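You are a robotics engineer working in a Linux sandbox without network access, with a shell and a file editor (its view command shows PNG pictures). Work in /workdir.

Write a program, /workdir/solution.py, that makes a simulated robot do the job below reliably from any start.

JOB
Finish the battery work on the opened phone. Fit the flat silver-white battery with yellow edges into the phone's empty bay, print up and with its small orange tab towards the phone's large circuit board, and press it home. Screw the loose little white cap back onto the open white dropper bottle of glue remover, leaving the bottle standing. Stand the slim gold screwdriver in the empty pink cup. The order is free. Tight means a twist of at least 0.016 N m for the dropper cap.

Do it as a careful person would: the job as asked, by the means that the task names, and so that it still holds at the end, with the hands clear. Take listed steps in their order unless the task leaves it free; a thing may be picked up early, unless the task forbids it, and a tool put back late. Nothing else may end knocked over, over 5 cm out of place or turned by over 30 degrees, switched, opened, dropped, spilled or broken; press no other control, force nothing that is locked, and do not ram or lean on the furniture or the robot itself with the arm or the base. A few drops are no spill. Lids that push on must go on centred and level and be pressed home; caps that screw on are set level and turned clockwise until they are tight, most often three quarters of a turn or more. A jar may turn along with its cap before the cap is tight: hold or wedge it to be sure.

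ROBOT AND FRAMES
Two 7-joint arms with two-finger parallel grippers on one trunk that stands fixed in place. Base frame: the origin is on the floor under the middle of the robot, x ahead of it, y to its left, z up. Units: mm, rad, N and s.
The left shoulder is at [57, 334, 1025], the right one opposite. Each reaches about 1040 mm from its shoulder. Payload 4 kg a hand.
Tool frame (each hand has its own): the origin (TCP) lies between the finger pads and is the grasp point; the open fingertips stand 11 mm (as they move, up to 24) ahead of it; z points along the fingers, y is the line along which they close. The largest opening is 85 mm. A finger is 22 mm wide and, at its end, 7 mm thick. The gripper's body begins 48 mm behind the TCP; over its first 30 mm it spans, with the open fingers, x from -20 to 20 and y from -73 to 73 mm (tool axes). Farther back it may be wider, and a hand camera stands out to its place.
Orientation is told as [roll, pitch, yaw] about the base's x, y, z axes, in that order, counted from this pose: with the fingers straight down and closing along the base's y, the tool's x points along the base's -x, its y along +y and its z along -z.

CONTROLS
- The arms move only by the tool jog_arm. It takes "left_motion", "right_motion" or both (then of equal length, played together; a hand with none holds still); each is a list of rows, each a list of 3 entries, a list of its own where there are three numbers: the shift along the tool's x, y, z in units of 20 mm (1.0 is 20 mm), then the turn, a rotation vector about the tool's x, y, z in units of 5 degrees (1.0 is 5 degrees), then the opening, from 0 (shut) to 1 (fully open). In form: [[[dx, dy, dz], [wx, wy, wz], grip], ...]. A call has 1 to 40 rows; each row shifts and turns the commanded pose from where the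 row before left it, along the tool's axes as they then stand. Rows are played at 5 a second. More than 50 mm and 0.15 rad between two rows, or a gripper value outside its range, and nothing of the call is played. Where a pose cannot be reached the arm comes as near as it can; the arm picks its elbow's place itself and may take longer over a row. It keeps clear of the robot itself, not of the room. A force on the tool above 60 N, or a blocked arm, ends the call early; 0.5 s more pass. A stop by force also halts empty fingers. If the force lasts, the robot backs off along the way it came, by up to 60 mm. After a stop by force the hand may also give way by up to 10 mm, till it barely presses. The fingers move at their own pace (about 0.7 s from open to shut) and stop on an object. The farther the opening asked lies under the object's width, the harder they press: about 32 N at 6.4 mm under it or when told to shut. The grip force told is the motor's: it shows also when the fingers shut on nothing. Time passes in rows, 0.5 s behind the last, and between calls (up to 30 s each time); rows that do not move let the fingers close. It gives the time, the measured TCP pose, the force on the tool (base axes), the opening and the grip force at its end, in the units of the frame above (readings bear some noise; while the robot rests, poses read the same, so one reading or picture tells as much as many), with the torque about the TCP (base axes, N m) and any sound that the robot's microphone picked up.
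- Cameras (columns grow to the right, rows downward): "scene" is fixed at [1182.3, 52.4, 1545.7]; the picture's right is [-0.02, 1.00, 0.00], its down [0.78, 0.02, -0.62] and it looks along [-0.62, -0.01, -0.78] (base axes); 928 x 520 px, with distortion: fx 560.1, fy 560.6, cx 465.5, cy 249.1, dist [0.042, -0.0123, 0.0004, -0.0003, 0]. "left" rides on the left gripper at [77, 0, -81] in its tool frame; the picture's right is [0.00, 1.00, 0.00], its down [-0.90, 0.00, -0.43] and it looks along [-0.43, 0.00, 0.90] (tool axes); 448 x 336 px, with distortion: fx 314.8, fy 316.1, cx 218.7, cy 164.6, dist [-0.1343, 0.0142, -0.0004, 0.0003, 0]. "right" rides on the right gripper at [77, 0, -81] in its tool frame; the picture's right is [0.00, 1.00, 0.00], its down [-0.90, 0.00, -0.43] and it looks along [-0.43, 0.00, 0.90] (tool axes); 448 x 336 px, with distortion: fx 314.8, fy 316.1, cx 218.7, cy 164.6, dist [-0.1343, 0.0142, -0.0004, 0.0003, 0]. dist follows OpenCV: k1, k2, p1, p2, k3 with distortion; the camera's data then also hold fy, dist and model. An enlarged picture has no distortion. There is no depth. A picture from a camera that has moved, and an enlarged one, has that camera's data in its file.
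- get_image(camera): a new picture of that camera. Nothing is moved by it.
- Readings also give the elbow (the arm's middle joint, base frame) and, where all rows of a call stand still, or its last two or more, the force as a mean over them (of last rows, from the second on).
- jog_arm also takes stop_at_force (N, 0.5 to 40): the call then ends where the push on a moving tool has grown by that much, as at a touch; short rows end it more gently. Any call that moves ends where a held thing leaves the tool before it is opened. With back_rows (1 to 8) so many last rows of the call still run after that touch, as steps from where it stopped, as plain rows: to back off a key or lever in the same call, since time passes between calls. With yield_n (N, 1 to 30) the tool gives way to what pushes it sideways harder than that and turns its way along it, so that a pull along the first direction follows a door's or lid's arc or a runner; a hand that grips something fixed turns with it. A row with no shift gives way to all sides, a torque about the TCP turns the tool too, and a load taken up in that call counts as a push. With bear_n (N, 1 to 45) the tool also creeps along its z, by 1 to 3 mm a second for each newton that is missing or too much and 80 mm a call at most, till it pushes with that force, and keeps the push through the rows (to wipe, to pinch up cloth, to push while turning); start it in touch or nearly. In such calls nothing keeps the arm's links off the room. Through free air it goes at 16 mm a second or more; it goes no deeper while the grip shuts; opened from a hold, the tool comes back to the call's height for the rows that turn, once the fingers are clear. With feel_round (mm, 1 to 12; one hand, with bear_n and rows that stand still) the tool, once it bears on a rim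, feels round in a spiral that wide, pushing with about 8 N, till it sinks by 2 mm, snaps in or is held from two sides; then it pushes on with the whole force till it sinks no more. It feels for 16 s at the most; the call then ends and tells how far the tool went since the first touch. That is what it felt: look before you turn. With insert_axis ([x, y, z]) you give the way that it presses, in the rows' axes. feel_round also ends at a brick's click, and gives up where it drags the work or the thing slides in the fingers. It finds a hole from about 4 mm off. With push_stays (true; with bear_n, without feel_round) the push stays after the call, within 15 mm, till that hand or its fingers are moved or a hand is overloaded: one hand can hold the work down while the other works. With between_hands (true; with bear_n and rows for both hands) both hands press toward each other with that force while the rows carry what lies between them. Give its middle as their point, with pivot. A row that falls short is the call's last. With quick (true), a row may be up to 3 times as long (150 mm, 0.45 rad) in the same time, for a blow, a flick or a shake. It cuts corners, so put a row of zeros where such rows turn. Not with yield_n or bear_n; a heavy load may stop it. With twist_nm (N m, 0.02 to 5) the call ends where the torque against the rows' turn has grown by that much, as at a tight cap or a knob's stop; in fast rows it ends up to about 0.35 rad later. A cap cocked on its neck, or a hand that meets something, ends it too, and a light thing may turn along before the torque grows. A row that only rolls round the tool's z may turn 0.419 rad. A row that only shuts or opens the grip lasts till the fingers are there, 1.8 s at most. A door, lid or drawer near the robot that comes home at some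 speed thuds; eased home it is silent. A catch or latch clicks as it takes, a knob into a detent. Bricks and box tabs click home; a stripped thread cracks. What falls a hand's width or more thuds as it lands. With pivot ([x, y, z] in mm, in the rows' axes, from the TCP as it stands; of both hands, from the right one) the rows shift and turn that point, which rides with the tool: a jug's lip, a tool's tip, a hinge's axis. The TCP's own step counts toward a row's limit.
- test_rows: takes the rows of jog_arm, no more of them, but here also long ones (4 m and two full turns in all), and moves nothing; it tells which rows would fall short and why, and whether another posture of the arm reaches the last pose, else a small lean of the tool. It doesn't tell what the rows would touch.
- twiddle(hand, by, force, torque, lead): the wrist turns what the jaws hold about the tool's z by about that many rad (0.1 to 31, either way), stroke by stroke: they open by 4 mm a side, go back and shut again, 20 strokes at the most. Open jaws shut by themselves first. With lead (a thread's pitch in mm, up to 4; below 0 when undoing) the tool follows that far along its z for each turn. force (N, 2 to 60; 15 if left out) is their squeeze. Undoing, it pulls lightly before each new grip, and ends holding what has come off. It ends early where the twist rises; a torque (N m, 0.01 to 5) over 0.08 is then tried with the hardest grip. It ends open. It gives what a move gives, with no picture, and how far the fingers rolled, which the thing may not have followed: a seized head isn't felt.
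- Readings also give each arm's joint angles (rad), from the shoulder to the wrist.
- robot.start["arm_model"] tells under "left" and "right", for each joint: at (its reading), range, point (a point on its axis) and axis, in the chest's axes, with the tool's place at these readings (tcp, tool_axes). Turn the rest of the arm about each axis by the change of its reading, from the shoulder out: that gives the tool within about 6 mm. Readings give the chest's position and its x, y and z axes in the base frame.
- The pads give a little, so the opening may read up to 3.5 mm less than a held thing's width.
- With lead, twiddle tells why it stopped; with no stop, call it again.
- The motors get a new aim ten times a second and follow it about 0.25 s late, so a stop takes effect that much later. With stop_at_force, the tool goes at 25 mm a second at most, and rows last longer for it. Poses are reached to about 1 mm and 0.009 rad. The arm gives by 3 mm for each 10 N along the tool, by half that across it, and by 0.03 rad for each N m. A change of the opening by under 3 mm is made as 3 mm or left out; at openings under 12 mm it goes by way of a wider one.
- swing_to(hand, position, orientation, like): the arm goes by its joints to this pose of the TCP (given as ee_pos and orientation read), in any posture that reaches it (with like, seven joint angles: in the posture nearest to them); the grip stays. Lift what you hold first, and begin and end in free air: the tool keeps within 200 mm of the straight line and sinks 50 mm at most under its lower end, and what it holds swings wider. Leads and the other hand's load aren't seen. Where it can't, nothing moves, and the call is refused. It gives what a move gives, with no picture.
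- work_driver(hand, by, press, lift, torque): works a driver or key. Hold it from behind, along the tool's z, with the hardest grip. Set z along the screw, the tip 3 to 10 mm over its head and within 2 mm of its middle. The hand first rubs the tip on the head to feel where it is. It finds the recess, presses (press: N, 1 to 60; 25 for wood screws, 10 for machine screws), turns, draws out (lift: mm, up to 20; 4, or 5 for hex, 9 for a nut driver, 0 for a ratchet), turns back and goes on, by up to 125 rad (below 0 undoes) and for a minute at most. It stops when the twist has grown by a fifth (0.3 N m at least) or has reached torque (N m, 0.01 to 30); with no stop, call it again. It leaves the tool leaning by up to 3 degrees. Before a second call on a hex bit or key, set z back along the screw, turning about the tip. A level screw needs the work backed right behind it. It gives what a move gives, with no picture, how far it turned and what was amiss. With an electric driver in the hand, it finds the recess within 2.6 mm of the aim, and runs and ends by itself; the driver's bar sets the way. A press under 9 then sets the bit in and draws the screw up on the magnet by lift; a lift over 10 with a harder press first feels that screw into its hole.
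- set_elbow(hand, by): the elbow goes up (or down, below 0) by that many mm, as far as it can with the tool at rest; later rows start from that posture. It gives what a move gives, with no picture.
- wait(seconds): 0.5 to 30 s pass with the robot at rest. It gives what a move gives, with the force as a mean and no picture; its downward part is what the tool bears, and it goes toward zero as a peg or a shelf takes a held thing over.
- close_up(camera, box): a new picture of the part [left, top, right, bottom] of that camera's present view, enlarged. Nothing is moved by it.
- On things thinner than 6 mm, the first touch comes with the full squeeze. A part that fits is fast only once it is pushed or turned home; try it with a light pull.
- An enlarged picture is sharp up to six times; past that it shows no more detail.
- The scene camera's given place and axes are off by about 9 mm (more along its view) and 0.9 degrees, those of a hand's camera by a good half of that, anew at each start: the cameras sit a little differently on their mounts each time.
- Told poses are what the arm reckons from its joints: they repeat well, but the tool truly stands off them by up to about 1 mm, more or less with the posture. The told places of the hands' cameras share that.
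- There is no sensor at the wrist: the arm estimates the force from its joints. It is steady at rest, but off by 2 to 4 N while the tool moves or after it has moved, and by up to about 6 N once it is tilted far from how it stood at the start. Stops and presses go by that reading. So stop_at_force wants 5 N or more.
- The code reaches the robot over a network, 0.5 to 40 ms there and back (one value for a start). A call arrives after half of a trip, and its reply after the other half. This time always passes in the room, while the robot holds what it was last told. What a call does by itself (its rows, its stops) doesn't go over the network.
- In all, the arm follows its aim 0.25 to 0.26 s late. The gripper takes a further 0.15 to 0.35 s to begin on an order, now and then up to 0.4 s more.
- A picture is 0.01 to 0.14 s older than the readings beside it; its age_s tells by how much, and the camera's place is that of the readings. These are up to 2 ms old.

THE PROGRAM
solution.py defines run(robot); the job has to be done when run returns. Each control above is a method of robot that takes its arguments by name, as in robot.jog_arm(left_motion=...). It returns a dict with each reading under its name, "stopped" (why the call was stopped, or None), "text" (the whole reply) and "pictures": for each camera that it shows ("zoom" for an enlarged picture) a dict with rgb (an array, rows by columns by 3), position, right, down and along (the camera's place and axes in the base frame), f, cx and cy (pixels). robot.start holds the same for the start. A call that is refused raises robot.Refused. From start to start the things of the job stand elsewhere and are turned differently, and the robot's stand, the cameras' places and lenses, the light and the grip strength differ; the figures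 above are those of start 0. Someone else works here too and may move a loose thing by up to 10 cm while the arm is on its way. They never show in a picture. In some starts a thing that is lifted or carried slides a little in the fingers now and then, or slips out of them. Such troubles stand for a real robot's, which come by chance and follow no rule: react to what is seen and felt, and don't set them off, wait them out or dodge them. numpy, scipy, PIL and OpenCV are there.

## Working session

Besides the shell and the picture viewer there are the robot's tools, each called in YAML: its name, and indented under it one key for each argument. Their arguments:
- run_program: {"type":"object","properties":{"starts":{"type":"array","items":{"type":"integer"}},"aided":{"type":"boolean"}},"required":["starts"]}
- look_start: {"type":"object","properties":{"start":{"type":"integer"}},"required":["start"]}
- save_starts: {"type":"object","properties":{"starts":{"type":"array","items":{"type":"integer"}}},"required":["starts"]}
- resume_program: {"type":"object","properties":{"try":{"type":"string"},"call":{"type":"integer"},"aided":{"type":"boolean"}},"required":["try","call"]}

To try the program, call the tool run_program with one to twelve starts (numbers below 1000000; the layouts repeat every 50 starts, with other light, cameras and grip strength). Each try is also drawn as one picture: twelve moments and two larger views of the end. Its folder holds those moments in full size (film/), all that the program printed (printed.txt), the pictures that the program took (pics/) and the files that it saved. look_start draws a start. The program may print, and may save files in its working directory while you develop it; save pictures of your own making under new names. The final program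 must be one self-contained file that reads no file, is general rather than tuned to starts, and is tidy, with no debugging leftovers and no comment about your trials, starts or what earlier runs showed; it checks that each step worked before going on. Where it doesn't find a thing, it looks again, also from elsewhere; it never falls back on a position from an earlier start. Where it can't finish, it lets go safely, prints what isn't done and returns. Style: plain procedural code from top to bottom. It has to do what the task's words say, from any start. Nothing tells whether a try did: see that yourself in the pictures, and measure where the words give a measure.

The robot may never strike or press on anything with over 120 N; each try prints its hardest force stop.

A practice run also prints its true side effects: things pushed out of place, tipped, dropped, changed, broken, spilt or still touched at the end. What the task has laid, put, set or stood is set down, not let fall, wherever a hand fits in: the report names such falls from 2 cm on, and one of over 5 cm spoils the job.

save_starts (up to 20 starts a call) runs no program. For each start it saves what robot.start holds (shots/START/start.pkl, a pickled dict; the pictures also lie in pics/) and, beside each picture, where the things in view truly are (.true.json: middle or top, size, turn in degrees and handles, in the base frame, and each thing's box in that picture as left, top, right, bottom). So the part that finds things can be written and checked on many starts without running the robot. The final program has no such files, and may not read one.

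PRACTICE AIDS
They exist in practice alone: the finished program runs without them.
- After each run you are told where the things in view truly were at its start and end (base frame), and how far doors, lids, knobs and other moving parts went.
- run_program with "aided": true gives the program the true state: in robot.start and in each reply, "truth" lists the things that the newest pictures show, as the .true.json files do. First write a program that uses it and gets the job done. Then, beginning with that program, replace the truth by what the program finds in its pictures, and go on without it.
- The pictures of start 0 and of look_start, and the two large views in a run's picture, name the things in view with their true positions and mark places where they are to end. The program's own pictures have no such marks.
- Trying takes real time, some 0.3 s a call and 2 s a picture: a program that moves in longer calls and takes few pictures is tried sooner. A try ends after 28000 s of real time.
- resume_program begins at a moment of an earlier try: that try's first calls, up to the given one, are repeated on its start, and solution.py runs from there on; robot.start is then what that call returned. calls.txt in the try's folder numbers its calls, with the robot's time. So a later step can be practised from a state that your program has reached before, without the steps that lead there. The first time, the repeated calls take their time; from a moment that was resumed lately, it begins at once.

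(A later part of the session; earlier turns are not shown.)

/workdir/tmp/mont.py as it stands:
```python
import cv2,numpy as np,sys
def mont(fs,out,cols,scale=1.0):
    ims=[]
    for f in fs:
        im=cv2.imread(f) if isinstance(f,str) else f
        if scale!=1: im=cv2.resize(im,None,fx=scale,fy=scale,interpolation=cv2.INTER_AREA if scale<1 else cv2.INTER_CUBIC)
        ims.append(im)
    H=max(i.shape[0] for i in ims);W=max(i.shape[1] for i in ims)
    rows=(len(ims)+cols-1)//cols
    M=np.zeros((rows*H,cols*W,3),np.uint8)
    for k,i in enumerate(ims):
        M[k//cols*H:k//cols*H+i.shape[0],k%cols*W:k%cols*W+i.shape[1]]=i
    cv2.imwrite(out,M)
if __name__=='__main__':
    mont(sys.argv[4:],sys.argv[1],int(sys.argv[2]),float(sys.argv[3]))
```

```bash
cd /workdir && ls && ls src tmp runs | head -120 && cat src/a_geometry.py src/b_hand.py
```

```text
pics
runs
shots
solution.py
src
start0
tmp
runs:
003_start1
004_start1
005_start1
006_start1
007_start1
008_start1
009_start1
010_start1
011_start1
012_start1
012_start2
013_start1
014_start1
014_start2
014_start3
014_start4
015_start1
015_start4
015_start5
015_start6
015_start7
015_start8
016_start4
016_start6
016_start8
017_start3
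017_start4
018_start0
018_start2
019_start13
019_start16
019_start24
019_start3
019_start35
019_start37
019_start5
019_start6

src:
a_geometry.py
b_hand.py
c_camera.py
d_models.py
e_kinds.py
f_mount.py

tmp:
base.py
cal.py
capl.py
collect.py
devlog.py
e1.py
e10.py
e11.py
e12.py
e13.py
e14.py
e15.py
e2.py
e3.py
e4.py
e5.py
e6.py
e7.py
e8.py
e9.py
m1.png
m2.png
m3.py
m4.py
meas.py
meas2.py
mont.py
off.py
quiet.py
show.py
show2.py
t_lay.py
t_mat.py
vis.py
"""Fits the battery into the phone, screws the cap onto the dropper bottle and stands the screwdriver in the cup.

Units are mm, N and degrees unless a name says otherwise; places are in the base frame.
"""
import math

import cv2
import numpy as np
from scipy.optimize import least_squares
from scipy.spatial.transform import Rotation


# ---------------------------------------------------------------- geometry

UP = np.array([0.0, 0.0, 1.0])
FINGERS_DOWN = np.diag([-1.0, 1.0, -1.0])


def norm(v):
    return float(np.linalg.norm(v))


def unit(v):
    return np.asarray(v, float) / norm(v)


def flat(v):
    return np.array([v[0], v[1], 0.0])


def at_height(p, z):
    return np.array([p[0], p[1], z])


def rot(rotvec):
    return Rotation.from_rotvec(rotvec).as_matrix()


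def rotvec(R):
    return Rotation.from_matrix(R).as_rotvec()


def yawed(degrees):
    return rot([0, 0, math.radians(degrees)])


def heading_of(v):
    return math.degrees(math.atan2(v[1], v[0]))


def wrapped(degrees):
    return (degrees + 180) % 360 - 180


def angle_between(Ra, Rb):
    return math.degrees(norm(rotvec(Ra.T @ Rb)))


def slope_of(R):
    """How far the z axis of R leans from the vertical."""
    return math.degrees(math.acos(min(1.0, R[2, 2])))


def lean(heading, tilt, roll=0.0):
    """Tool axes with the fingers leaning by tilt towards heading; at roll 0 the camera is on top."""
    return yawed(heading) @ rot([0, -math.radians(tilt), 0]) @ np.diag([1.0, -1.0, -1.0]) @ yawed(roll)


# ---------------------------------------------------------------- the hand and the room it needs

FULL_OPENING = 85.0
WRIST_BEHIND_TCP = 309.5
WRIST_REACH = 705.0
SHOULDERS = {"left": np.array([60.0, 330.0, 1025.0]), "right": np.array([60.0, -330.0, 1025.0])}

ARMS = {"reading": None, "heard": "", "opening": {}, "camera": {}, "mount": {}, "home": {}}
THINGS = {}


def finger_end(opening):
    """How far ahead of the TCP the fingers end; they swing forward as they close."""
    return math.sqrt(57.5 ** 2 - (opening / 2 - 5.5) ** 2) - 33.0


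def finger_heel(opening):
    """The edge of the finger ends that is lowest when the hand leans with its camera on top."""
    return np.array([-11.0, 0.0, finger_end(opening)])


def hand_parts(opening):
    """The hand as tapered blocks, each given by its eight corners in the tool frame."""
    end, half = finger_end(opening), opening / 2
    cuts = [(end, 11, half, half + 7), (end - 34, 11, half, half + 8), (end - 46, 14, half, half + 31),
            (end - 57, 20, half / 2, half + 31), (-62, 20, 0, max(61, half + 31)), (-95, 42, 0, 68), (-190, 45, 0, 45)]
    parts = [[[[(x, side * y, z) for x in (-thick, thick)] for y in (inner, outer)] for z, thick, inner, outer in pair]
             for pair in zip(cuts, cuts[1:]) for side in (-1, 1)]
    parts.append([[[(x, y, z) for x in (45, 95)] for y in (-24, 24)] for z in (-78, -150)])
    return np.array(parts, float)


def hand_points(opening):
    along, across, through = (np.linspace([1, 0], [0, 1], n) for n in (6, 4, 4))
    return np.einsum("ai,bj,ck,nijkd->nabcd", along, across, through, hand_parts(opening)).reshape(-1, 3)


def gap_to(points, block):
    """The least distance from the points to an upright block with rounded sides; below 0 inside it."""
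    middle, heading, half_sizes, radius, top = block
    q = np.abs((points - middle) @ yawed(heading))[:, :2] - half_sizes
    beside = np.linalg.norm(np.maximum(q, 0), axis=1) + np.minimum(q.max(1), 0) - radius
    above = points[:, 2] - top
    return np.where((beside > 0) & (above > 0), np.hypot(beside, above), np.maximum(beside, above)).min()


def clearance(points, blocks):
    return min((gap_to(points, block) for block in blocks), default=math.inf)


def reachable(hand, p, R):
    return norm(p - WRIST_BEHIND_TCP * R[:, 2] - SHOULDERS[hand]) < WRIST_REACH


def outward(hand, p):
    """The heading from the shoulder to a place."""
    return heading_of(p - SHOULDERS[hand])


# ---------------------------------------------------------------- moving

def keep(reply):
    ARMS["reading"] = reply
    ARMS["heard"] += str(reply.get("heard") or "")
    return reply


def tool_pose(hand):
    reading = ARMS["reading"]
    turn = Rotation.from_euler("xyz", reading[hand + "_orientation"]).as_matrix()
    return np.array(reading[hand + "_ee_pos"], float), turn @ FINGERS_DOWN


def tool_point(hand, point):
    p, R = tool_pose(hand)
    return p + R @ point


def width(hand):
    return ARMS["reading"][hand + "_gripper_width"]


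def poses_between(start, end, step=25.0, turn=6.0, about=(0.0, 0.0, 0.0)):
    """Poses that turn evenly while the tool point `about` runs along a straight line."""
    (p0, R0), (p1, R1) = start, end
    a, b = p0 + R0 @ about, p1 + R1 @ about
    count = max(1, math.ceil(max(norm(b - a) / step, angle_between(R0, R1) / turn)))
    turns = [(k / count, R0 @ rot(rotvec(R0.T @ R1) * k / count)) for k in range(1, count + 1)]
    return [(a + (b - a) * share - R @ about, R) for share, R in turns]


def follow(robot, hand, poses, rest=2, **options):
    """Plays the way from the present pose through the poses, then rests; False if the arm was stopped.

    Rows are steps, so a push that the arm keeps up against something stays as it is.
    """
    grip = ARMS["opening"].get(hand, FULL_OPENING) / FULL_OPENING
    poses = [tool_pose(hand)] + poses
    poses += poses[-1:] * rest
    rows = [[(R0.T @ (p1 - p0) / 20).tolist(), (np.degrees(rotvec(R0.T @ R1)) / 5).tolist(), grip]
            for (p0, R0), (p1, R1) in zip(poses, poses[1:])]
    return not any(keep(robot.jog_arm(**{hand + "_motion": rows[first:first + 40]}, **options))["stopped"]
                   for first in range(0, len(rows), 40))


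def move(robot, hand, p, R, step=25.0, about=(0.0, 0.0, 0.0)):
    """Goes straight to a pose; False if the arm was stopped or does not get there."""
    for _ in range(3):
        if not follow(robot, hand, poses_between(tool_pose(hand), (p, R), step, about=about)):
            return False
        if norm(tool_pose(hand)[0] - p) < 2.5 and angle_between(tool_pose(hand)[1], R) < 1.2:
            return True
    return False


def settle(robot, hand, p, R, step=8.0):
    """Goes to a pose and trims until the tool reads as being there."""
    arrived = move(robot, hand, p, R, step)
    for _ in range(6):
        q, Q = tool_pose(hand)
        if not arrived or norm(p - q) < 0.3:
            break
        arrived = follow(robot, hand, [(q + 0.6 * (p - q), Q)], rest=1)
    return arrived


def shift(robot, hand, by, step=8.0, rest=2, **options):
    p, R = tool_pose(hand)
    return follow(robot, hand, poses_between((p, R), (p + by, R), step), rest, **options)


def feel(robot, hand, by):
    """Creeps by the given shift at the most; True if something was touched."""
    return not shift(robot, hand, by, 0.8, 0, stop_at_force=5.0) and "left the tool" not in ARMS["reading"]["stopped"]


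def press_way(hand):
    """The way to aim for a press straight down: the arm stretches outward as it gives."""
    return -UP - 0.3 * unit(flat(tool_pose(hand)[0] - SHOULDERS[hand]))


def set_fingers(robot, hand, opening):
    ARMS["opening"][hand] = opening
    return follow(robot, hand, [], rest=5)


def holding(hand):
    """Whether something keeps the fingers from closing as far as they were told to."""
    return width(hand) > ARMS["opening"][hand] + 3.0
```

```bash
cd /workdir && cat src/c_camera.py src/d_models.py
```

```text
# ---------------------------------------------------------------- cameras

def as_view(picture):
    """A picture freed of lens distortion, with its camera and a mask of the pixels that show the room."""
    lens = np.array([[picture["f"], 0, picture["cx"]], [0, picture.get("fy", picture["f"]), picture["cy"]], [0, 0, 1]])
    dist = np.array(picture.get("dist", np.zeros(5)), float)
    left, _, right = np.linalg.svd(np.column_stack([picture["right"], picture["down"], picture["along"]]))
    rgb = picture["rgb"].astype(np.float32)
    return {"rgb": cv2.undistort(rgb, lens, dist), "free": cv2.undistort(np.ones(rgb.shape[:2], np.float32), lens, dist),
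            "position": np.array(picture["position"], float), "axes": left @ right, "lens": lens, "dist": dist}


def remounted(view, mount):
    """The view of a camera that sits off its told place by mount (a rotation vector and a shift)."""
    return dict(view, position=view["position"] + view["axes"] @ mount[3:], axes=view["axes"] @ rot(mount[:3]))


def project(view, points):
    q = (np.asarray(points, float) - view["position"]) @ view["axes"] @ view["lens"].T
    return q[..., :2] / np.maximum(q[..., 2:], 1.0)


def camera_rays(view, pixels):
    """Unit rays through the pixels, in the camera's own axes."""
    pixels = np.asarray(pixels, float).reshape(-1, 2)
    rays = np.c_[pixels, np.ones(len(pixels))] @ np.linalg.inv(view["lens"]).T
    return rays / np.linalg.norm(rays, axis=1, keepdims=True)


def on_plane(view, pixels, z):
    rays = camera_rays(view, pixels) @ view["axes"].T
    return view["position"] + rays * ((z - view["position"][2]) / rays[:, 2:])


def pixels_per_mm(view, p):
    return view["lens"][0, 0] / norm(p - view["position"])


def sample(image, pixels):
    pixels = np.asarray(pixels, np.float32)
    return cv2.remap(image, pixels[..., 0], pixels[..., 1], cv2.INTER_LINEAR, borderValue=0)


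def in_sight(view, pixels):
    return sample(view["free"], pixels) > 0.99


def plan_grid(middle, half, mm_per_cell):
    """A square grid of places on a level plane; rows run along x and columns along y."""
    steps = np.arange(-half, half + mm_per_cell / 2, mm_per_cell)
    return middle + np.stack(np.broadcast_arrays(steps[:, None], steps[None, :], 0.0), -1)


def hand_camera(hand, p, R):
    """The hand's camera as it stands with the tool at this pose."""
    camera = remounted(ARMS["camera"][hand], ARMS["mount"][hand])
    return dict(camera, position=p + R @ camera["position"], axes=R @ camera["axes"])


def note_cameras(robot):
    for hand in SHOULDERS:
        p, R = tool_pose(hand)
        view = as_view(robot.start["pictures"][hand])
        ARMS["camera"][hand] = dict(view, position=R.T @ (view["position"] - p), axes=R.T @ view["axes"])
        ARMS["mount"][hand] = np.zeros(6)


def look(robot, hand, at=None, size=None):
    """The hand camera's whole picture, or an enlarged one `size` high around a place, with the fingers masked."""
    p, R = tool_pose(hand)
    if at is None:
        picture = robot.get_image(camera=hand)["pictures"][hand]
    else:
        camera = hand_camera(hand, p, R)
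        frame = np.array(camera["free"].shape[::-1], float)
        half = frame / 2 * np.clip(size * pixels_per_mm(camera, at) / frame[1], 1 / 6, 0.95)
        ray = unit((at - camera["position"]) @ camera["axes"])
        pixel = cv2.projectPoints(np.maximum(ray, [-1, -1, 0.7])[None], np.zeros(3), np.zeros(3), camera["lens"], camera["dist"])[0]
        middle = np.clip(pixel.ravel(), half, frame - half)
        picture = robot.close_up(camera=hand, box=[int(v) for v in np.r_[middle - half, middle + half]])["pictures"]["zoom"]
    view = remounted(as_view(picture), ARMS["mount"][hand])
    for part in hand_parts(width(hand))[:8]:
        corners = np.clip(project(view, part.reshape(-1, 3) @ R.T + p), -9000, 9000)
        cv2.fillConvexPoly(view["free"], cv2.convexHull(corners.astype(np.int32)), 0.0)
    margin = 2 * int(1 + pixels_per_mm(view, p)) + 1
    view["free"] = cv2.erode(view["free"], np.ones((margin, margin), np.uint8), borderValue=1.0)
    return view


# ---------------------------------------------------------------- what the things look like
# A thing is told by its edges. Each row of an edge table holds a point, the edge's direction, a way across
# the edge, and whether that way is sure to lead to the brighter side (1) or may lead to either (0).

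def lightness(rgb):
    return np.log(rgb.mean(2) + 150)


def warmth(rgb):
    return np.log((rgb[..., :2].mean(2) + 25) / (rgb[..., 2] + 25))


def blueness(rgb):
    return np.log((rgb[..., 2] + 25) / (rgb[..., 0] + 25))


def pinkness(rgb):
    return np.log((rgb[..., 0] + 25) / (rgb[..., 1] + 25))


def edge_rows(points, directions, across, sure):
    points = np.asarray(points, float).reshape(-1, 3)
    return np.c_[points, np.broadcast_to(directions, points.shape), np.broadcast_to(across, points.shape),
                 np.broadcast_to(sure, len(points))]


def patch_edges(x0, x1, y0, y1, z, bright, spacing):
    """The outline of a level rectangle that is brighter (1) or darker (-1) than what lies around it."""
    corners = np.array([(x0, y0, z), (x1, y0, z), (x1, y1, z), (x0, y1, z)], float)
    sides = []
    for a, b in zip(corners, np.roll(corners, -1, axis=0)):
        count = max(2, round(norm(b - a) / spacing))
        shares = 0.05 + 0.9 * (np.arange(count) + 0.5) / count
        sides.append(edge_rows(a + np.outer(shares, b - a), unit(b - a), bright * np.cross(UP, unit(b - a)), 1))
    return np.vstack(sides)


def spun(pair, angles):
    """A (radius, height) pair turned about the z axis."""
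    return np.stack(np.broadcast_arrays(pair[0] * np.cos(angles), pair[0] * np.sin(angles), pair[1]), -1)


def turned_edges(profile, eye, up, spacing, shaded):
    """The edges that a solid of revolution shows to the eye.

    A shaded solid is plain white: faces are the brighter the more they look up, and its outline may be darker or
    brighter than what is behind it. Any other solid stands out by its colour and shows its outline alone.
    """
    profile = np.array([(0, profile[0][1]), *profile, (0, profile[-1][1])], float)
    runs = np.diff(profile, axis=0)
    lengths = np.linalg.norm(runs, axis=1)
    normals = runs[:, ::-1] * [1, -1] / lengths[:, None]
    rows = []
    for k in range(1, len(runs)):
        angles = np.linspace(0, 2 * np.pi, max(8, int(2 * np.pi * profile[k, 0] / spacing)), endpoint=False)
        points, rounds = spun(profile[k], angles), spun((1, 0), angles + np.pi / 2)
        lower, upper = spun(normals[k - 1], angles), spun(normals[k], angles)
        shows = [((eye - points) * normal).sum(1) > 0 for normal in (lower, upper)]
        rows.append(edge_rows(points, rounds, -(lower + upper), not shaded)[shows[0] != shows[1]])
        if shaded:
            step = (upper - lower) @ up
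            onward = spun(runs[k] / lengths[k], angles) * np.sign(step)[:, None]
            rows.append(edge_rows(points, rounds, onward, 1)[shows[0] & shows[1] & (np.abs(step) > 0.2)])
    for start, run, length, normal in zip(profile, runs, lengths, normals):
        count = round(length / spacing)
        for radius, height in (start + run * (i + 0.5) / count for i in range(count if abs(normal[0]) > 0.1 else 0)):
            cosine = (normal[0] * radius - normal[1] * (eye[2] - height)) / (normal[0] * norm(eye[:2]) + 1e-9)
            if abs(cosine) < 1:
                angles = math.atan2(eye[1], eye[0]) + math.acos(cosine) * np.array([-1, 1])
                rows.append(edge_rows(spun((radius, height), angles), spun(run / length, angles), -spun(normal, angles), not shaded))
    rows = np.vstack(rows)
    ways = (eye - rows[:, :3]) / np.linalg.norm(eye - rows[:, :3], axis=1, keepdims=True)
    path = rows[:, None, :3] + ways[:, None] * np.arange(1.0, 60.0)[:, None]
    radii = np.interp(path[..., 2], profile[1:-1, 1], profile[1:-1, 0], left=0, right=0)
    return rows[~(np.linalg.norm(path[..., :2], axis=-1) < radii - 0.15).any(1)]


# ---------------------------------------------------------------- finding edges in pictures

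def edges_in_picture(view, edges, p, R):
    """Where the edges lie in the picture, and the unit steps that lead across them there."""
    points = edges[:, :3] @ R.T + p
    pixels = project(view, points)
    along = project(view, points + 0.1 * edges[:, 3:6] @ R.T) - pixels
    across = along[:, ::-1] * [-1, 1] / (np.linalg.norm(along, axis=1, keepdims=True) + 1e-9)
    towards = project(view, points + 0.1 * edges[:, 6:9] @ R.T) - pixels
    return pixels, across * np.where((towards * across).sum(1, keepdims=True) < 0, -1, 1)


def edges_of(kind, view, p, R, spacing):
    return kind["edges"](R.T @ (view["position"] - p), R[2], spacing)


def edge_fields(view, kind, blur):
    """At each pixel the direction in which the image brightens, and that direction's double angle."""
    image = cv2.GaussianBlur(kind["channel"](view["rgb"]), (0, 0), blur)
    gx, gy = (cv2.Sobel(image, cv2.CV_32F, dx, 1 - dx) / 8 * blur * 2.5 for dx in (1, 0))
    power = gx * gx + gy * gy + kind["contrast"] ** 2
    fields = np.dstack([gx / np.sqrt(power), gy / np.sqrt(power), (gx * gx - gy * gy) / power, 2 * gx * gy / power])
    return fields * cv2.erode(view["free"], np.ones((5, 5), np.uint8))[..., None]


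def field_weights(edges, across):
    (nx, ny), sure = across.T, edges[:, 9]
    return np.float32([sure * nx, sure * ny, (1 - sure) * (nx * nx - ny * ny), (1 - sure) * 2 * nx * ny]).T


def agreement(view, kind, p, R):
    """How well the picture shows the thing at this pose: 1 at best, about 0 for anything else."""
    edges = edges_of(kind, view, p, R, kind["spacing"] / 3)
    pixels, across = edges_in_picture(view, edges, p, R)
    fields = edge_fields(view, kind, max(1.2, 0.25 * kind["grain"] * pixels_per_mm(view, p)))
    total = (sample(fields, pixels[None])[0] * field_weights(edges, across)).sum()
    return total / max(in_sight(view, pixels[None]).sum(), 0.4 * len(edges))


def scan(view, kind, middle, half, turns, count=1):
    """Slides the thing's edges over a level square, in each of the turns; gives the best (score, place, turn)s."""
    step = kind["grain"]
    fields = edge_fields(view, kind, max(0.8, 0.6 * step * pixels_per_mm(view, middle)))
    grid = plan_grid(middle, half, step)
    to_pixels = view["lens"] @ view["axes"].T
    scores = np.zeros((len(turns), *grid.shape[:2]), np.float32)
    for score, R in zip(scores, turns):
        edges = edges_of(kind, view, middle, R, kind["spacing"])
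        for point, weights in zip(edges[:, :3], field_weights(edges, edges_in_picture(view, edges, middle, R)[1])):
            warp = to_pixels @ np.column_stack([(0, step, 0), (step, 0, 0), grid[0, 0] + R @ point - view["position"]])
            score += cv2.warpPerspective(fields, warp, score.shape, flags=cv2.INTER_NEAREST | cv2.WARP_INVERSE_MAP) @ weights
        score /= len(edges)
    found = []
    for _ in range(count):
        k, i, j = np.unravel_index(scores.argmax(), scores.shape)
        found.append((scores[k, i, j], grid[i, j], turns[k]))
        alike = [n for n, R in enumerate(turns) if angle_between(R, turns[k]) < 30]
        scores[alike, max(0, i - 5):i + 6, max(0, j - 5):j + 6] = -1
    return found


def nearest_edges(view, image, kind, p, R, reach):
    """Looks across each of the thing's edges for the step in the image; gives the points, their pixels and ways across."""
    edges = edges_of(kind, view, p, R, kind["spacing"] / 3)
    pixels, across = edges_in_picture(view, edges, p, R)
    span = reach * pixels_per_mm(view, p) + 2
    offsets = np.arange(-span, span + 0.01, 0.5)
    line = pixels[:, None] + offsets[:, None] * across[:, None]
    values = sample(image, line)
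    steps, offsets = values[:, 8:] - values[:, :-8], offsets[4:-4]
    steps = np.where(edges[:, 9:] > 0, steps, np.abs(steps))
    peak = (steps * (1 - 0.5 * (offsets / offsets[0]) ** 2)).argmax(1)
    height = steps[np.arange(len(peak)), peak]
    weights = np.clip(steps - 0.6 * height[:, None], 0, None) * (np.abs(np.arange(len(offsets)) - peak[:, None]) < 7)
    found_at = pixels + across * ((weights * offsets).sum(1) / (weights.sum(1) + 1e-9))[:, None]
    found = in_sight(view, line).all(1) & (height > kind["contrast"])
    return edges[found, :3], found_at[found], across[found]


def fit(views, kind, p, R, slack, reach):
    """Fits the thing's pose to its edges in the views.

    slack tells how far each of three shifts (mm, base axes) and three turns (degrees, the thing's axes) may be
    off. Gives the pose and how well the views agree with it.
    """
    images = [cv2.GaussianBlur(kind["channel"](view["rgb"]), (0, 0), 1.0) for view in views]
    slack, x = np.array(slack, float), np.zeros(6)

    def posed(x):
        return p + x[:3], R @ rot(np.radians(x[3:]))

    def gaps(x):
        place, turn = posed(x)
        return np.concatenate([((project(view, points @ turn.T + place) - pixels) * across).sum(1) / pixels_per_mm(view, p)
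                               for view, (points, pixels, across) in zip(views, found)])

    fine = max(0.6, 1.5 / pixels_per_mm(views[0], p))
    for reach in np.geomspace(max(reach, fine), fine, 4):
        found = [nearest_edges(view, image, kind, *posed(x), reach) for view, image in zip(views, images)]
        for _ in range(3):
            weights = 1 / (1 + (gaps(x) * 4 / reach) ** 2)
            x = least_squares(lambda x: np.r_[gaps(x) * weights / 0.3, x / slack], x, x_scale=slack, max_nfev=3).x
    return *posed(x), np.mean([agreement(view, kind, *posed(x)) for view in views])
```

```bash
cd /workdir && cat src/e_kinds.py src/f_mount.py tmp/devlog.py tmp/off.py tmp/show2.py
```

```text
# ---------------------------------------------------------------- the things of the job
# Frames: the mat's is on its top face, the phone's in the middle of the bay's floor with x towards the main board,
# the battery's in the middle of its label with x towards the tab. The turned things have z along their axis, from
# their foot; the screwdriver's runs from its middle towards the tip.

MAT_HALF, MAT_THICKNESS = np.array([96.0, 163.0]), 3.0
BATTERY_WIDTH, BATTERY_THICKNESS = 62.5, 4.2
CAP = [(6.6, 0), (6.6, 9), (2.75, 9), (1.1, 21)]
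BOTTLE = [(11.4, 0), (11.4, 28), (5.5, 34), (5.5, 38)]
CUP = [(20.5, 0), (25.6, 61)]
DRIVER_HANDLE = [(6.0, -53), (5.4, -50), (4.0, -47.5), (4.8, -44), (4.8, -19), (4.0, -8), (4.8, 10), (4.7, 20), (3.7, 29), (1.7, 36.5)]
DRIVER_TIP = 53.0


def finger_edges(eye, up, spacing):
    """The pale strips on the camera's side of the fully open fingers, in the tool frame."""
    along = np.outer(np.arange(-24.5, 6, spacing / 2), UP)
    across = np.outer(np.linspace(45.3, 48.6, 6), [0, 1, 0])
    return np.vstack([rows for side in (-1, 1) for rows in (
        edge_rows(along + [11, side * 44.3, 0], UP, [0, side, 0], 1), edge_rows(along + [11, side * 49.6, 0], UP, [0, -side, 0], 1),
        edge_rows(side * across + [11, 0, -26.2], [0, 1, 0], UP, 1), edge_rows(side * across + [11, 0, 8.5], [0, 1, 0], UP, 0))])


def mat_edges(eye, up, spacing):
    return patch_edges(-MAT_HALF[0], MAT_HALF[0], -MAT_HALF[1], MAT_HALF[1], -0.5, 1, spacing)


def board_edges(eye, up, spacing):
    return np.vstack([patch_edges(-64.4, -50.5, -24, 24, 1.2, -1, spacing), patch_edges(52.9, 73.3, -25.2, -6.3, 2.8, 1, spacing),
                      patch_edges(54.2, 78.6, -3.4, 6.6, 3.3, 1, spacing)])


def phone_edges(eye, up, spacing):
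    return np.vstack([patch_edges(-43.7, 43.7, -7.9, 7.9, 0, -1, spacing), board_edges(eye, up, spacing)])


def battery_edges(eye, up, spacing):
    return np.vstack([patch_edges(39.0, 41.5, -30.5, 30.5, 0, 1, spacing), patch_edges(-41.5, -38.5, -30.5, 30.5, 0, 1, spacing),
                      patch_edges(45, 53.5, 15.5, 22.5, -1.5, 1, spacing)])


def cap_edges(eye, up, spacing):
    return turned_edges(CAP, eye, up, spacing, True)


def bottle_edges(eye, up, spacing):
    return turned_edges(BOTTLE, eye, up, spacing, True)


def cup_edges(eye, up, spacing):
    angles = np.linspace(0, 2 * np.pi, int(145 / spacing), endpoint=False)
    mouth = edge_rows(spun((23.0, CUP[-1][1]), angles), spun((1, 0), angles + np.pi / 2), spun((1, 0), angles), 1)
    return np.vstack([turned_edges(CUP, eye, up, spacing, False), mouth])


def driver_edges(eye, up, spacing):
    return turned_edges(DRIVER_HANDLE, eye, up, spacing, False)


def kind_of(edges, channel, contrast, grain, spacing, size, centre):
    """contrast is the least step that counts as an edge, grain the search's step, spacing that of the edge points."""
    return {"edges": edges, "channel": channel, "contrast": contrast, "grain": grain, "spacing": spacing,
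            "size": size, "centre": np.array([0.0, 0.0, centre])}


KINDS = {
    "fingers": kind_of(finger_edges, lightness, 0.03, 1.0, 8.0, 100, 0),
    "mat": kind_of(mat_edges, blueness, 0.15, 3.0, 30.0, 340, 0),
    "phone": kind_of(phone_edges, lightness, 0.06, 2.5, 10.0, 170, 0),
    "boards": kind_of(board_edges, lightness, 0.06, 2.0, 8.0, 170, 0),
    "battery": kind_of(battery_edges, warmth, 0.12, 2.0, 9.0, 120, 0),
    "cap": kind_of(cap_edges, lightness, 0.015, 0.8, 2.5, 36, 10),
    "bottle": kind_of(bottle_edges, lightness, 0.015, 1.0, 4.0, 58, 21),
    "cup": kind_of(cup_edges, pinkness, 0.07, 2.0, 9.0, 100, 32),
    "driver": kind_of(driver_edges, warmth, 0.2, 2.0, 6.0, 125, 0),
}


# ---------------------------------------------------------------- the hand cameras' true places

def matched_spots(views, middle):
    """Rays to spots of the bench that show in several views, and which views show each spot."""
    pixels = [project(view, plan_grid(middle, 170, 0.6)).astype(np.float32) for view in views]
    plans = [sample(view["rgb"].mean(2), uv) for view, uv in zip(views, pixels)]
    usable = [cv2.erode(in_sight(view, uv).astype(np.uint8), np.ones((25, 25), np.uint8)) for view, uv in zip(views, pixels)]
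    patch, reach = 11, 30
    edge = patch + reach
    corners = cv2.goodFeaturesToTrack(plans[0][edge:-edge, edge:-edge], 150, 0.02, 10, blockSize=7,
                                      mask=usable[0][edge:-edge, edge:-edge])[:, 0].astype(int) + edge
    rays = np.tile(UP, (len(corners), len(views), 1))
    seen = np.zeros((len(corners), len(views)))
    for k, (x, y) in enumerate(corners):
        template = plans[0][y - patch:y + patch + 1, x - patch:x + patch + 1]
        for i, view in enumerate(views):
            match = cv2.matchTemplate(plans[i][y - edge:y + edge + 1, x - edge:x + edge + 1], template, cv2.TM_CCOEFF_NORMED)
            _, best, _, (a, b) = cv2.minMaxLoc(match)
            if best < 0.85 or min(a, b) == 0 or max(a, b) == 2 * reach or not usable[i][y + b - reach, x + a - reach]:
                continue
            fine = [(low - high) / (2 * (low + high - 2 * best) - 1e-9) if i else 0.0
                    for low, high in (match[b, [a - 1, a + 1]], match[[b - 1, b + 1], a])]
            spot = np.array([[[x + a - reach + fine[0], y + b - reach + fine[1]]]])
            rays[k, i], seen[k, i] = camera_rays(view, sample(pixels[i], spot))[0], 1.0
    return rays[seen.sum(1) >= 3], seen[seen.sum(1) >= 3]


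def fingers_as_seen(hand, views):
    """Where the open fingers' TCP shows in the camera's axes, or None if they can't be made out."""
    camera = ARMS["camera"][hand]
    views = [dict(camera, rgb=view["rgb"]) for view in views]
    _, p, R = max((scan(views[0], KINDS["fingers"], z * UP, 18, [np.eye(3)])[0] for z in range(-15, 16, 2)),
                  key=lambda found: found[0])
    p, _, score = fit(views, KINDS["fingers"], p, R, [5, 5, 5, 1, 1, 1], 2.5)
    return (p - camera["position"]) @ camera["axes"] if score > 0.4 else None


def fit_mount(hand, views, middle):
    """Finds how a hand camera truly sits on its mount, so that its views of the bench and of the fingers agree."""
    rays, seen = matched_spots(views, middle)
    fingers = fingers_as_seen(hand, views)
    axes, places = (np.array([view[key] for view in views]) for key in ("axes", "position"))

    def misses(x, weights):
        wobble = x[6:].reshape(-1, 6)
        eyes = places + axes @ x[3:6] + wobble[:, 3:]
        directions = np.einsum("nij,knj->kni", axes @ rot(wobble[:, :3]) @ rot(x[:3]), rays)
        across = np.eye(3) - directions[..., None] * directions[..., None, :]
        weighted = across * weights[..., None, None]
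        spots = np.linalg.solve(weighted.sum(1) + 1e-9 * np.eye(3), np.einsum("knij,nj->ki", weighted, eyes)[..., None])
        sights = spots[:, None, :, 0] - eyes
        return np.einsum("knij,knj->kni", across, sights) / np.linalg.norm(sights, axis=-1, keepdims=True) * views[0]["lens"][0, 0]

    def errors(x):
        camera = remounted(ARMS["camera"][hand], x[:6])
        off_fingers = np.zeros(3) if fingers is None else camera["position"] + camera["axes"] @ fingers
        return np.r_[(misses(x, weights) * np.sqrt(weights)[..., None]).ravel() / 0.3, off_fingers / 0.15, x / slack]

    slack = np.r_[[0.01] * 3, [4.0, 4.0, 8.0], ([0.0007] * 3 + [0.3] * 3) * len(views)]
    x, weights = np.zeros(len(slack)), seen
    for scale in (4, 2, 1, 0.6, 0.5, 0.5):
        x = least_squares(errors, x, x_scale=slack, max_nfev=4).x
        for _ in range(3):
            weights = seen / (1 + (np.linalg.norm(misses(x, weights), axis=-1) / scale) ** 2) ** 2
    return x[:6]


# ---- development hooks (never part of the final file)
import builtins, pickle, traceback
_OUT = open('out.txt', 'w')
def print(*a, **k):
    builtins.print(*a, file=_OUT, flush=True, **k)
np.set_printoptions(precision=2, suppress=True, linewidth=200)
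DEV = {'log': [], 'tag': '', 'seen': {}, 'o': None}
NAMES = ('phone battery', 'opened phone', 'dropper cap', 'glue remover bottle', 'precision screwdriver', 'pen cup')
def _truth(r):
    for t in r.get('truth') or []:
        if t['name'] == 'opened phone' and DEV['o'] is None: DEV['o'] = np.array(t['centre']) - [851, -37, 772]
    for t in r.get('truth') or []:
        if t['name'] in NAMES and not (t['name'] == 'dropper cap' and t['centre'][0] - DEV['o'][0] > 985):
            old = DEV['seen'].get(t['name'])
            if old and norm(np.subtract(old['centre'], t['centre'])) > DEV.get('thr', 2.5):
                print('   TRUTH', t['name'], old['centre'], '->', t['centre'], t['yaw'], t['tilt'], 't', (ARMS['reading'] or {}).get('clock'))
            DEV['seen'][t['name']] = t
def C(n): return np.array(DEV['seen'][n]['centre'], float)
class Spy:
    def __init__(s, robot):
        s.r = robot; s.start = robot.start; s.Refused = robot.Refused; _truth(robot.start)
    def __getattr__(s, name):
        def call(**k):
            r = getattr(s.r, name)(**k); _truth(r)
            if r.get('heard'): print('   HEARD', r['heard'], r.get('clock'))
            if r.get('stopped'): print('   stopped:', r['stopped'][:100], r.get('clock'))
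            return r
        return call
_look = look
def look(robot, hand, at=None, size=None):
    v = _look(robot, hand, at, size)
    DEV['log'].append(dict(tag=DEV['tag'], hand=hand, at=at, size=size, view=dict(v, rgb=v['rgb'].astype(np.uint8), free=v['free'].astype(np.uint8)), seen=dict(DEV['seen']), pose=tool_pose(hand), width=width(hand), o=DEV['o'], things={k: dict(t) for k, t in THINGS.items()}, clock=ARMS['reading']['clock']))
    return v
_run = run
def run(robot):
    try: _run(Spy(robot))
    except Exception:
        print(traceback.format_exc()); builtins.print(traceback.format_exc()[-600:])
    finally: pickle.dump(DEV['log'], open('log.pkl', 'wb'))
import pickle,sys,glob,time
sys.path.insert(0,'/workdir/tmp')
from mont import mont
for f in sorted(glob.glob('/workdir/src/[a-f]_*.py')): exec(open(f).read())
np.set_printoptions(precision=2, suppress=True, linewidth=200)
def conv(v):
    v=dict(v,rgb=v['rgb'].astype(np.float32),free=v['free'].astype(np.float32))
    if 'lens' not in v:
        K=np.array([[v['focal'][0],0,v['middle'][0]],[0,v['focal'][1],v['middle'][1]],[0,0,1]])
        v['lens']=K; v['rgb']=cv2.undistort(v['rgb'],K,v['dist']); v['free']=cv2.undistort(v['free'],K,v['dist'])
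    return v
def logs(pat):
    for d in sorted(sum([glob.glob('/workdir/runs/'+g) for g in pat.split(',')],[])):
        L=pickle.load(open(d+'/log.pkl','rb'))
        for l in L: l['view']=conv(l['view'])
        yield d.split('/')[-1],L
def V(L,tag): return [l['view'] for l in L if l['tag']==tag]
def draw(view,kind,p,R,scale=1):
    im=cv2.resize(view['rgb'][...,::-1].astype(np.uint8),None,fx=scale,fy=scale,interpolation=cv2.INTER_CUBIC)
    e=edges_of(kind,view,p,R,kind['spacing']/1.5); u,n=edges_in_picture(view,e,p,R)
    for a,b,s in zip((u+0.5)*scale-0.5,n,e[:,9]):
        cv2.line(im,tuple((a*16).astype(int)),tuple(((a+b*3)*16).astype(int)),(0,0,255) if s else (0,200,0),1,cv2.LINE_AA,4)
    return im
def euler(R): return Rotation.from_matrix(R).as_euler('xyz',degrees=True)
import pickle,sys,cv2,glob,numpy as np
sys.path.insert(0,'/workdir/tmp')
from mont import mont
ims=[]
for d in sorted(sum([glob.glob('/workdir/runs/'+g) for g in sys.argv[1].split(',')],[])):
    L=pickle.load(open(d+'/log.pkl','rb'))
    tags=sys.argv[2].split(',')
    a=[]
    for l in L:
        if l['tag'] in tags or tags==['all']:
            im=l['view']['rgb'][...,::-1].copy()
            for c in cv2.findContours(1-l['view']['free'],cv2.RETR_LIST,cv2.CHAIN_APPROX_SIMPLE)[0]: cv2.polylines(im,[c],True,(0,255,0),1)
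            cv2.putText(im,d.split('start')[-1]+' '+l['tag']+' %d'%l['clock'],(3,14),0,0.5,(0,0,255),1)
            a.append(im)
    if len(sys.argv)>5: a=eval('a['+sys.argv[5]+']')
    ims+=a
mont(ims,'/workdir/tmp/m1.png',int(sys.argv[3]),float(sys.argv[4]))
print(len(ims))
```

```bash
cd /workdir && cat tmp/collect.py
```

```text
def find_mat_roughly(view):
    r, g, b = (cv2.GaussianBlur(view['rgb'], (0, 0), 1) + 10).transpose(2, 0, 1)
    m = ((b > 1.5 * r) & (g > 1.3 * r) & (g > 0.5 * b) & (g < 0.9 * b) & (b > 80)).astype(np.uint8)
    m = cv2.morphologyEx(m, cv2.MORPH_OPEN, np.ones((3, 3), np.uint8))
    n, lab, stats, _ = cv2.connectedComponentsWithStats(cv2.morphologyEx(m, cv2.MORPH_CLOSE, np.ones((9, 9), np.uint8)))
    big = [i for i in range(1, n) if stats[i, 4] > 0.15 * stats[1:, 4].max()]
    v, u = np.nonzero(np.isin(lab, big) & (m > 0))
    (cx, cy), (a, b_), ang = cv2.minAreaRect(on_plane(view, np.c_[u, v], 762)[:, :2].astype(np.float32))
    return np.array([cx, cy, 762.0])
def face(robot, hand, at, heading, tilt, roll, dist, low=85):
    for tl in range(tilt, 80, 3):
        R = lean(heading, tl, roll); cam = hand_camera(hand, np.zeros(3), R)
        for d in range(dist, 500, 10):
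            p = at - d * cam['axes'][:, 2] - cam['position']
            if (hand_points(85) @ R.T + p)[:, 2].min() > 760 + low: break
        if reachable(hand, p, R): break
    ok = move(robot, hand, p, R)
    print('face', hand, at, round(heading), tl, roll, d, ok, np.array(ARMS['reading'][hand + '_joint angles']), ARMS['reading']['clock'])
def run(robot):
    keep(robot.start); note_cameras(robot)
    m = find_mat_roughly(as_view(robot.start['pictures']['scene'])); o = DEV['o']
    h = 'left'; swing(robot, h, [600, 200, 1000], lean(-10, 25))
    DEV['tag'] = 'cal'; views = []
    for x, y, hd, tl, rl, d in [(-20, 65, -10, 35, 0, 260), (-20, 175, 15, 45, 0, 220), (-30, 95, -20, 25, 45, 190), (-20, -15, -45, 40, 0, 220), (-20, 85, -20, 65, 0, 200), (-20, 125, -20, 45, -45, 300)]:
        face(robot, h, m + [x, y, 0], hd, tl, rl, d); views.append(look(robot, h))
    ARMS['mount'][h] = fit_mount(views, m + [-20, 65, 3]); print('mount', np.degrees(ARMS['mount'][h][:3]), ARMS['mount'][h][3:])
    DEV['tag'] = 'mat'; face(robot, h, m + [0, 20, 0], -10, 35, 0, 340); look(robot, h)
    cap = np.array([790, 200, 770.]) + o; bo = C('glue remover bottle')
    at = m + [-25, 225, 0]
    for dh, tl, d in [(0, 50, 300), (-30, 65, 220), (30, 65, 220)]:
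        face(robot, h, at, outward(h, at) + dh, tl, 0, d)
        DEV['tag'] = 'wide'; look(robot, h)
        DEV['tag'] = 'cap'; look(robot, h, cap, 45)
        DEV['tag'] = 'bottle'; look(robot, h, bo, 65)
    ba = np.array([810, 85, 767.]) + o; ph = np.array([851, -37, 770.]) + o
    DEV['tag'] = 'battery'; face(robot, h, ba, 0, 38, 0, 180); look(robot, h, ba, 120)
    DEV['tag'] = 'phone'
    for hd, tl in [(-9, 40), (-45, 55)]:
        face(robot, h, ph, hd, tl, 0, 190); look(robot, h, ph, 180)
    move(robot, h, np.array([520, 260, 1050.]), lean(-10, 25))
    h = 'right'; swing(robot, h, [600, -150, 1050], lean(10, 25, -70))
    DEV['tag'] = 'calr'; views = []
    for x, y, hd, tl, rl, d in [(-20, -15, 10, 30, -60, 270), (-20, 55, 30, 40, -90, 240), (-40, -85, 10, 25, -90, 200), (-20, -35, 20, 45, -130, 260), (-20, -35, 15, 65, -45, 210), (-20, -55, 10, 45, -10, 310)]:
        face(robot, h, m + [x, y, 0], hd, tl, rl, d); views.append(look(robot, h))
    ARMS['mount'][h] = fit_mount(views, m + [-20, -15, 3]); print('mount', np.degrees(ARMS['mount'][h][:3]), ARMS['mount'][h][3:])
    sd = np.array([775, -153, 767.]) + o; cup = C('pen cup')
    for hd, tl, rl, d in [(10, 55, -20, 200), (5, 20, -90, 200)]:
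        face(robot, h, m + [-55, -110, 0], hd, tl, rl, d)
        DEV['tag'] = 'wider'; look(robot, h)
        DEV['tag'] = 'sd'; look(robot, h, sd, 120)
        DEV['tag'] = 'cup'; look(robot, h, cup, 110)
```

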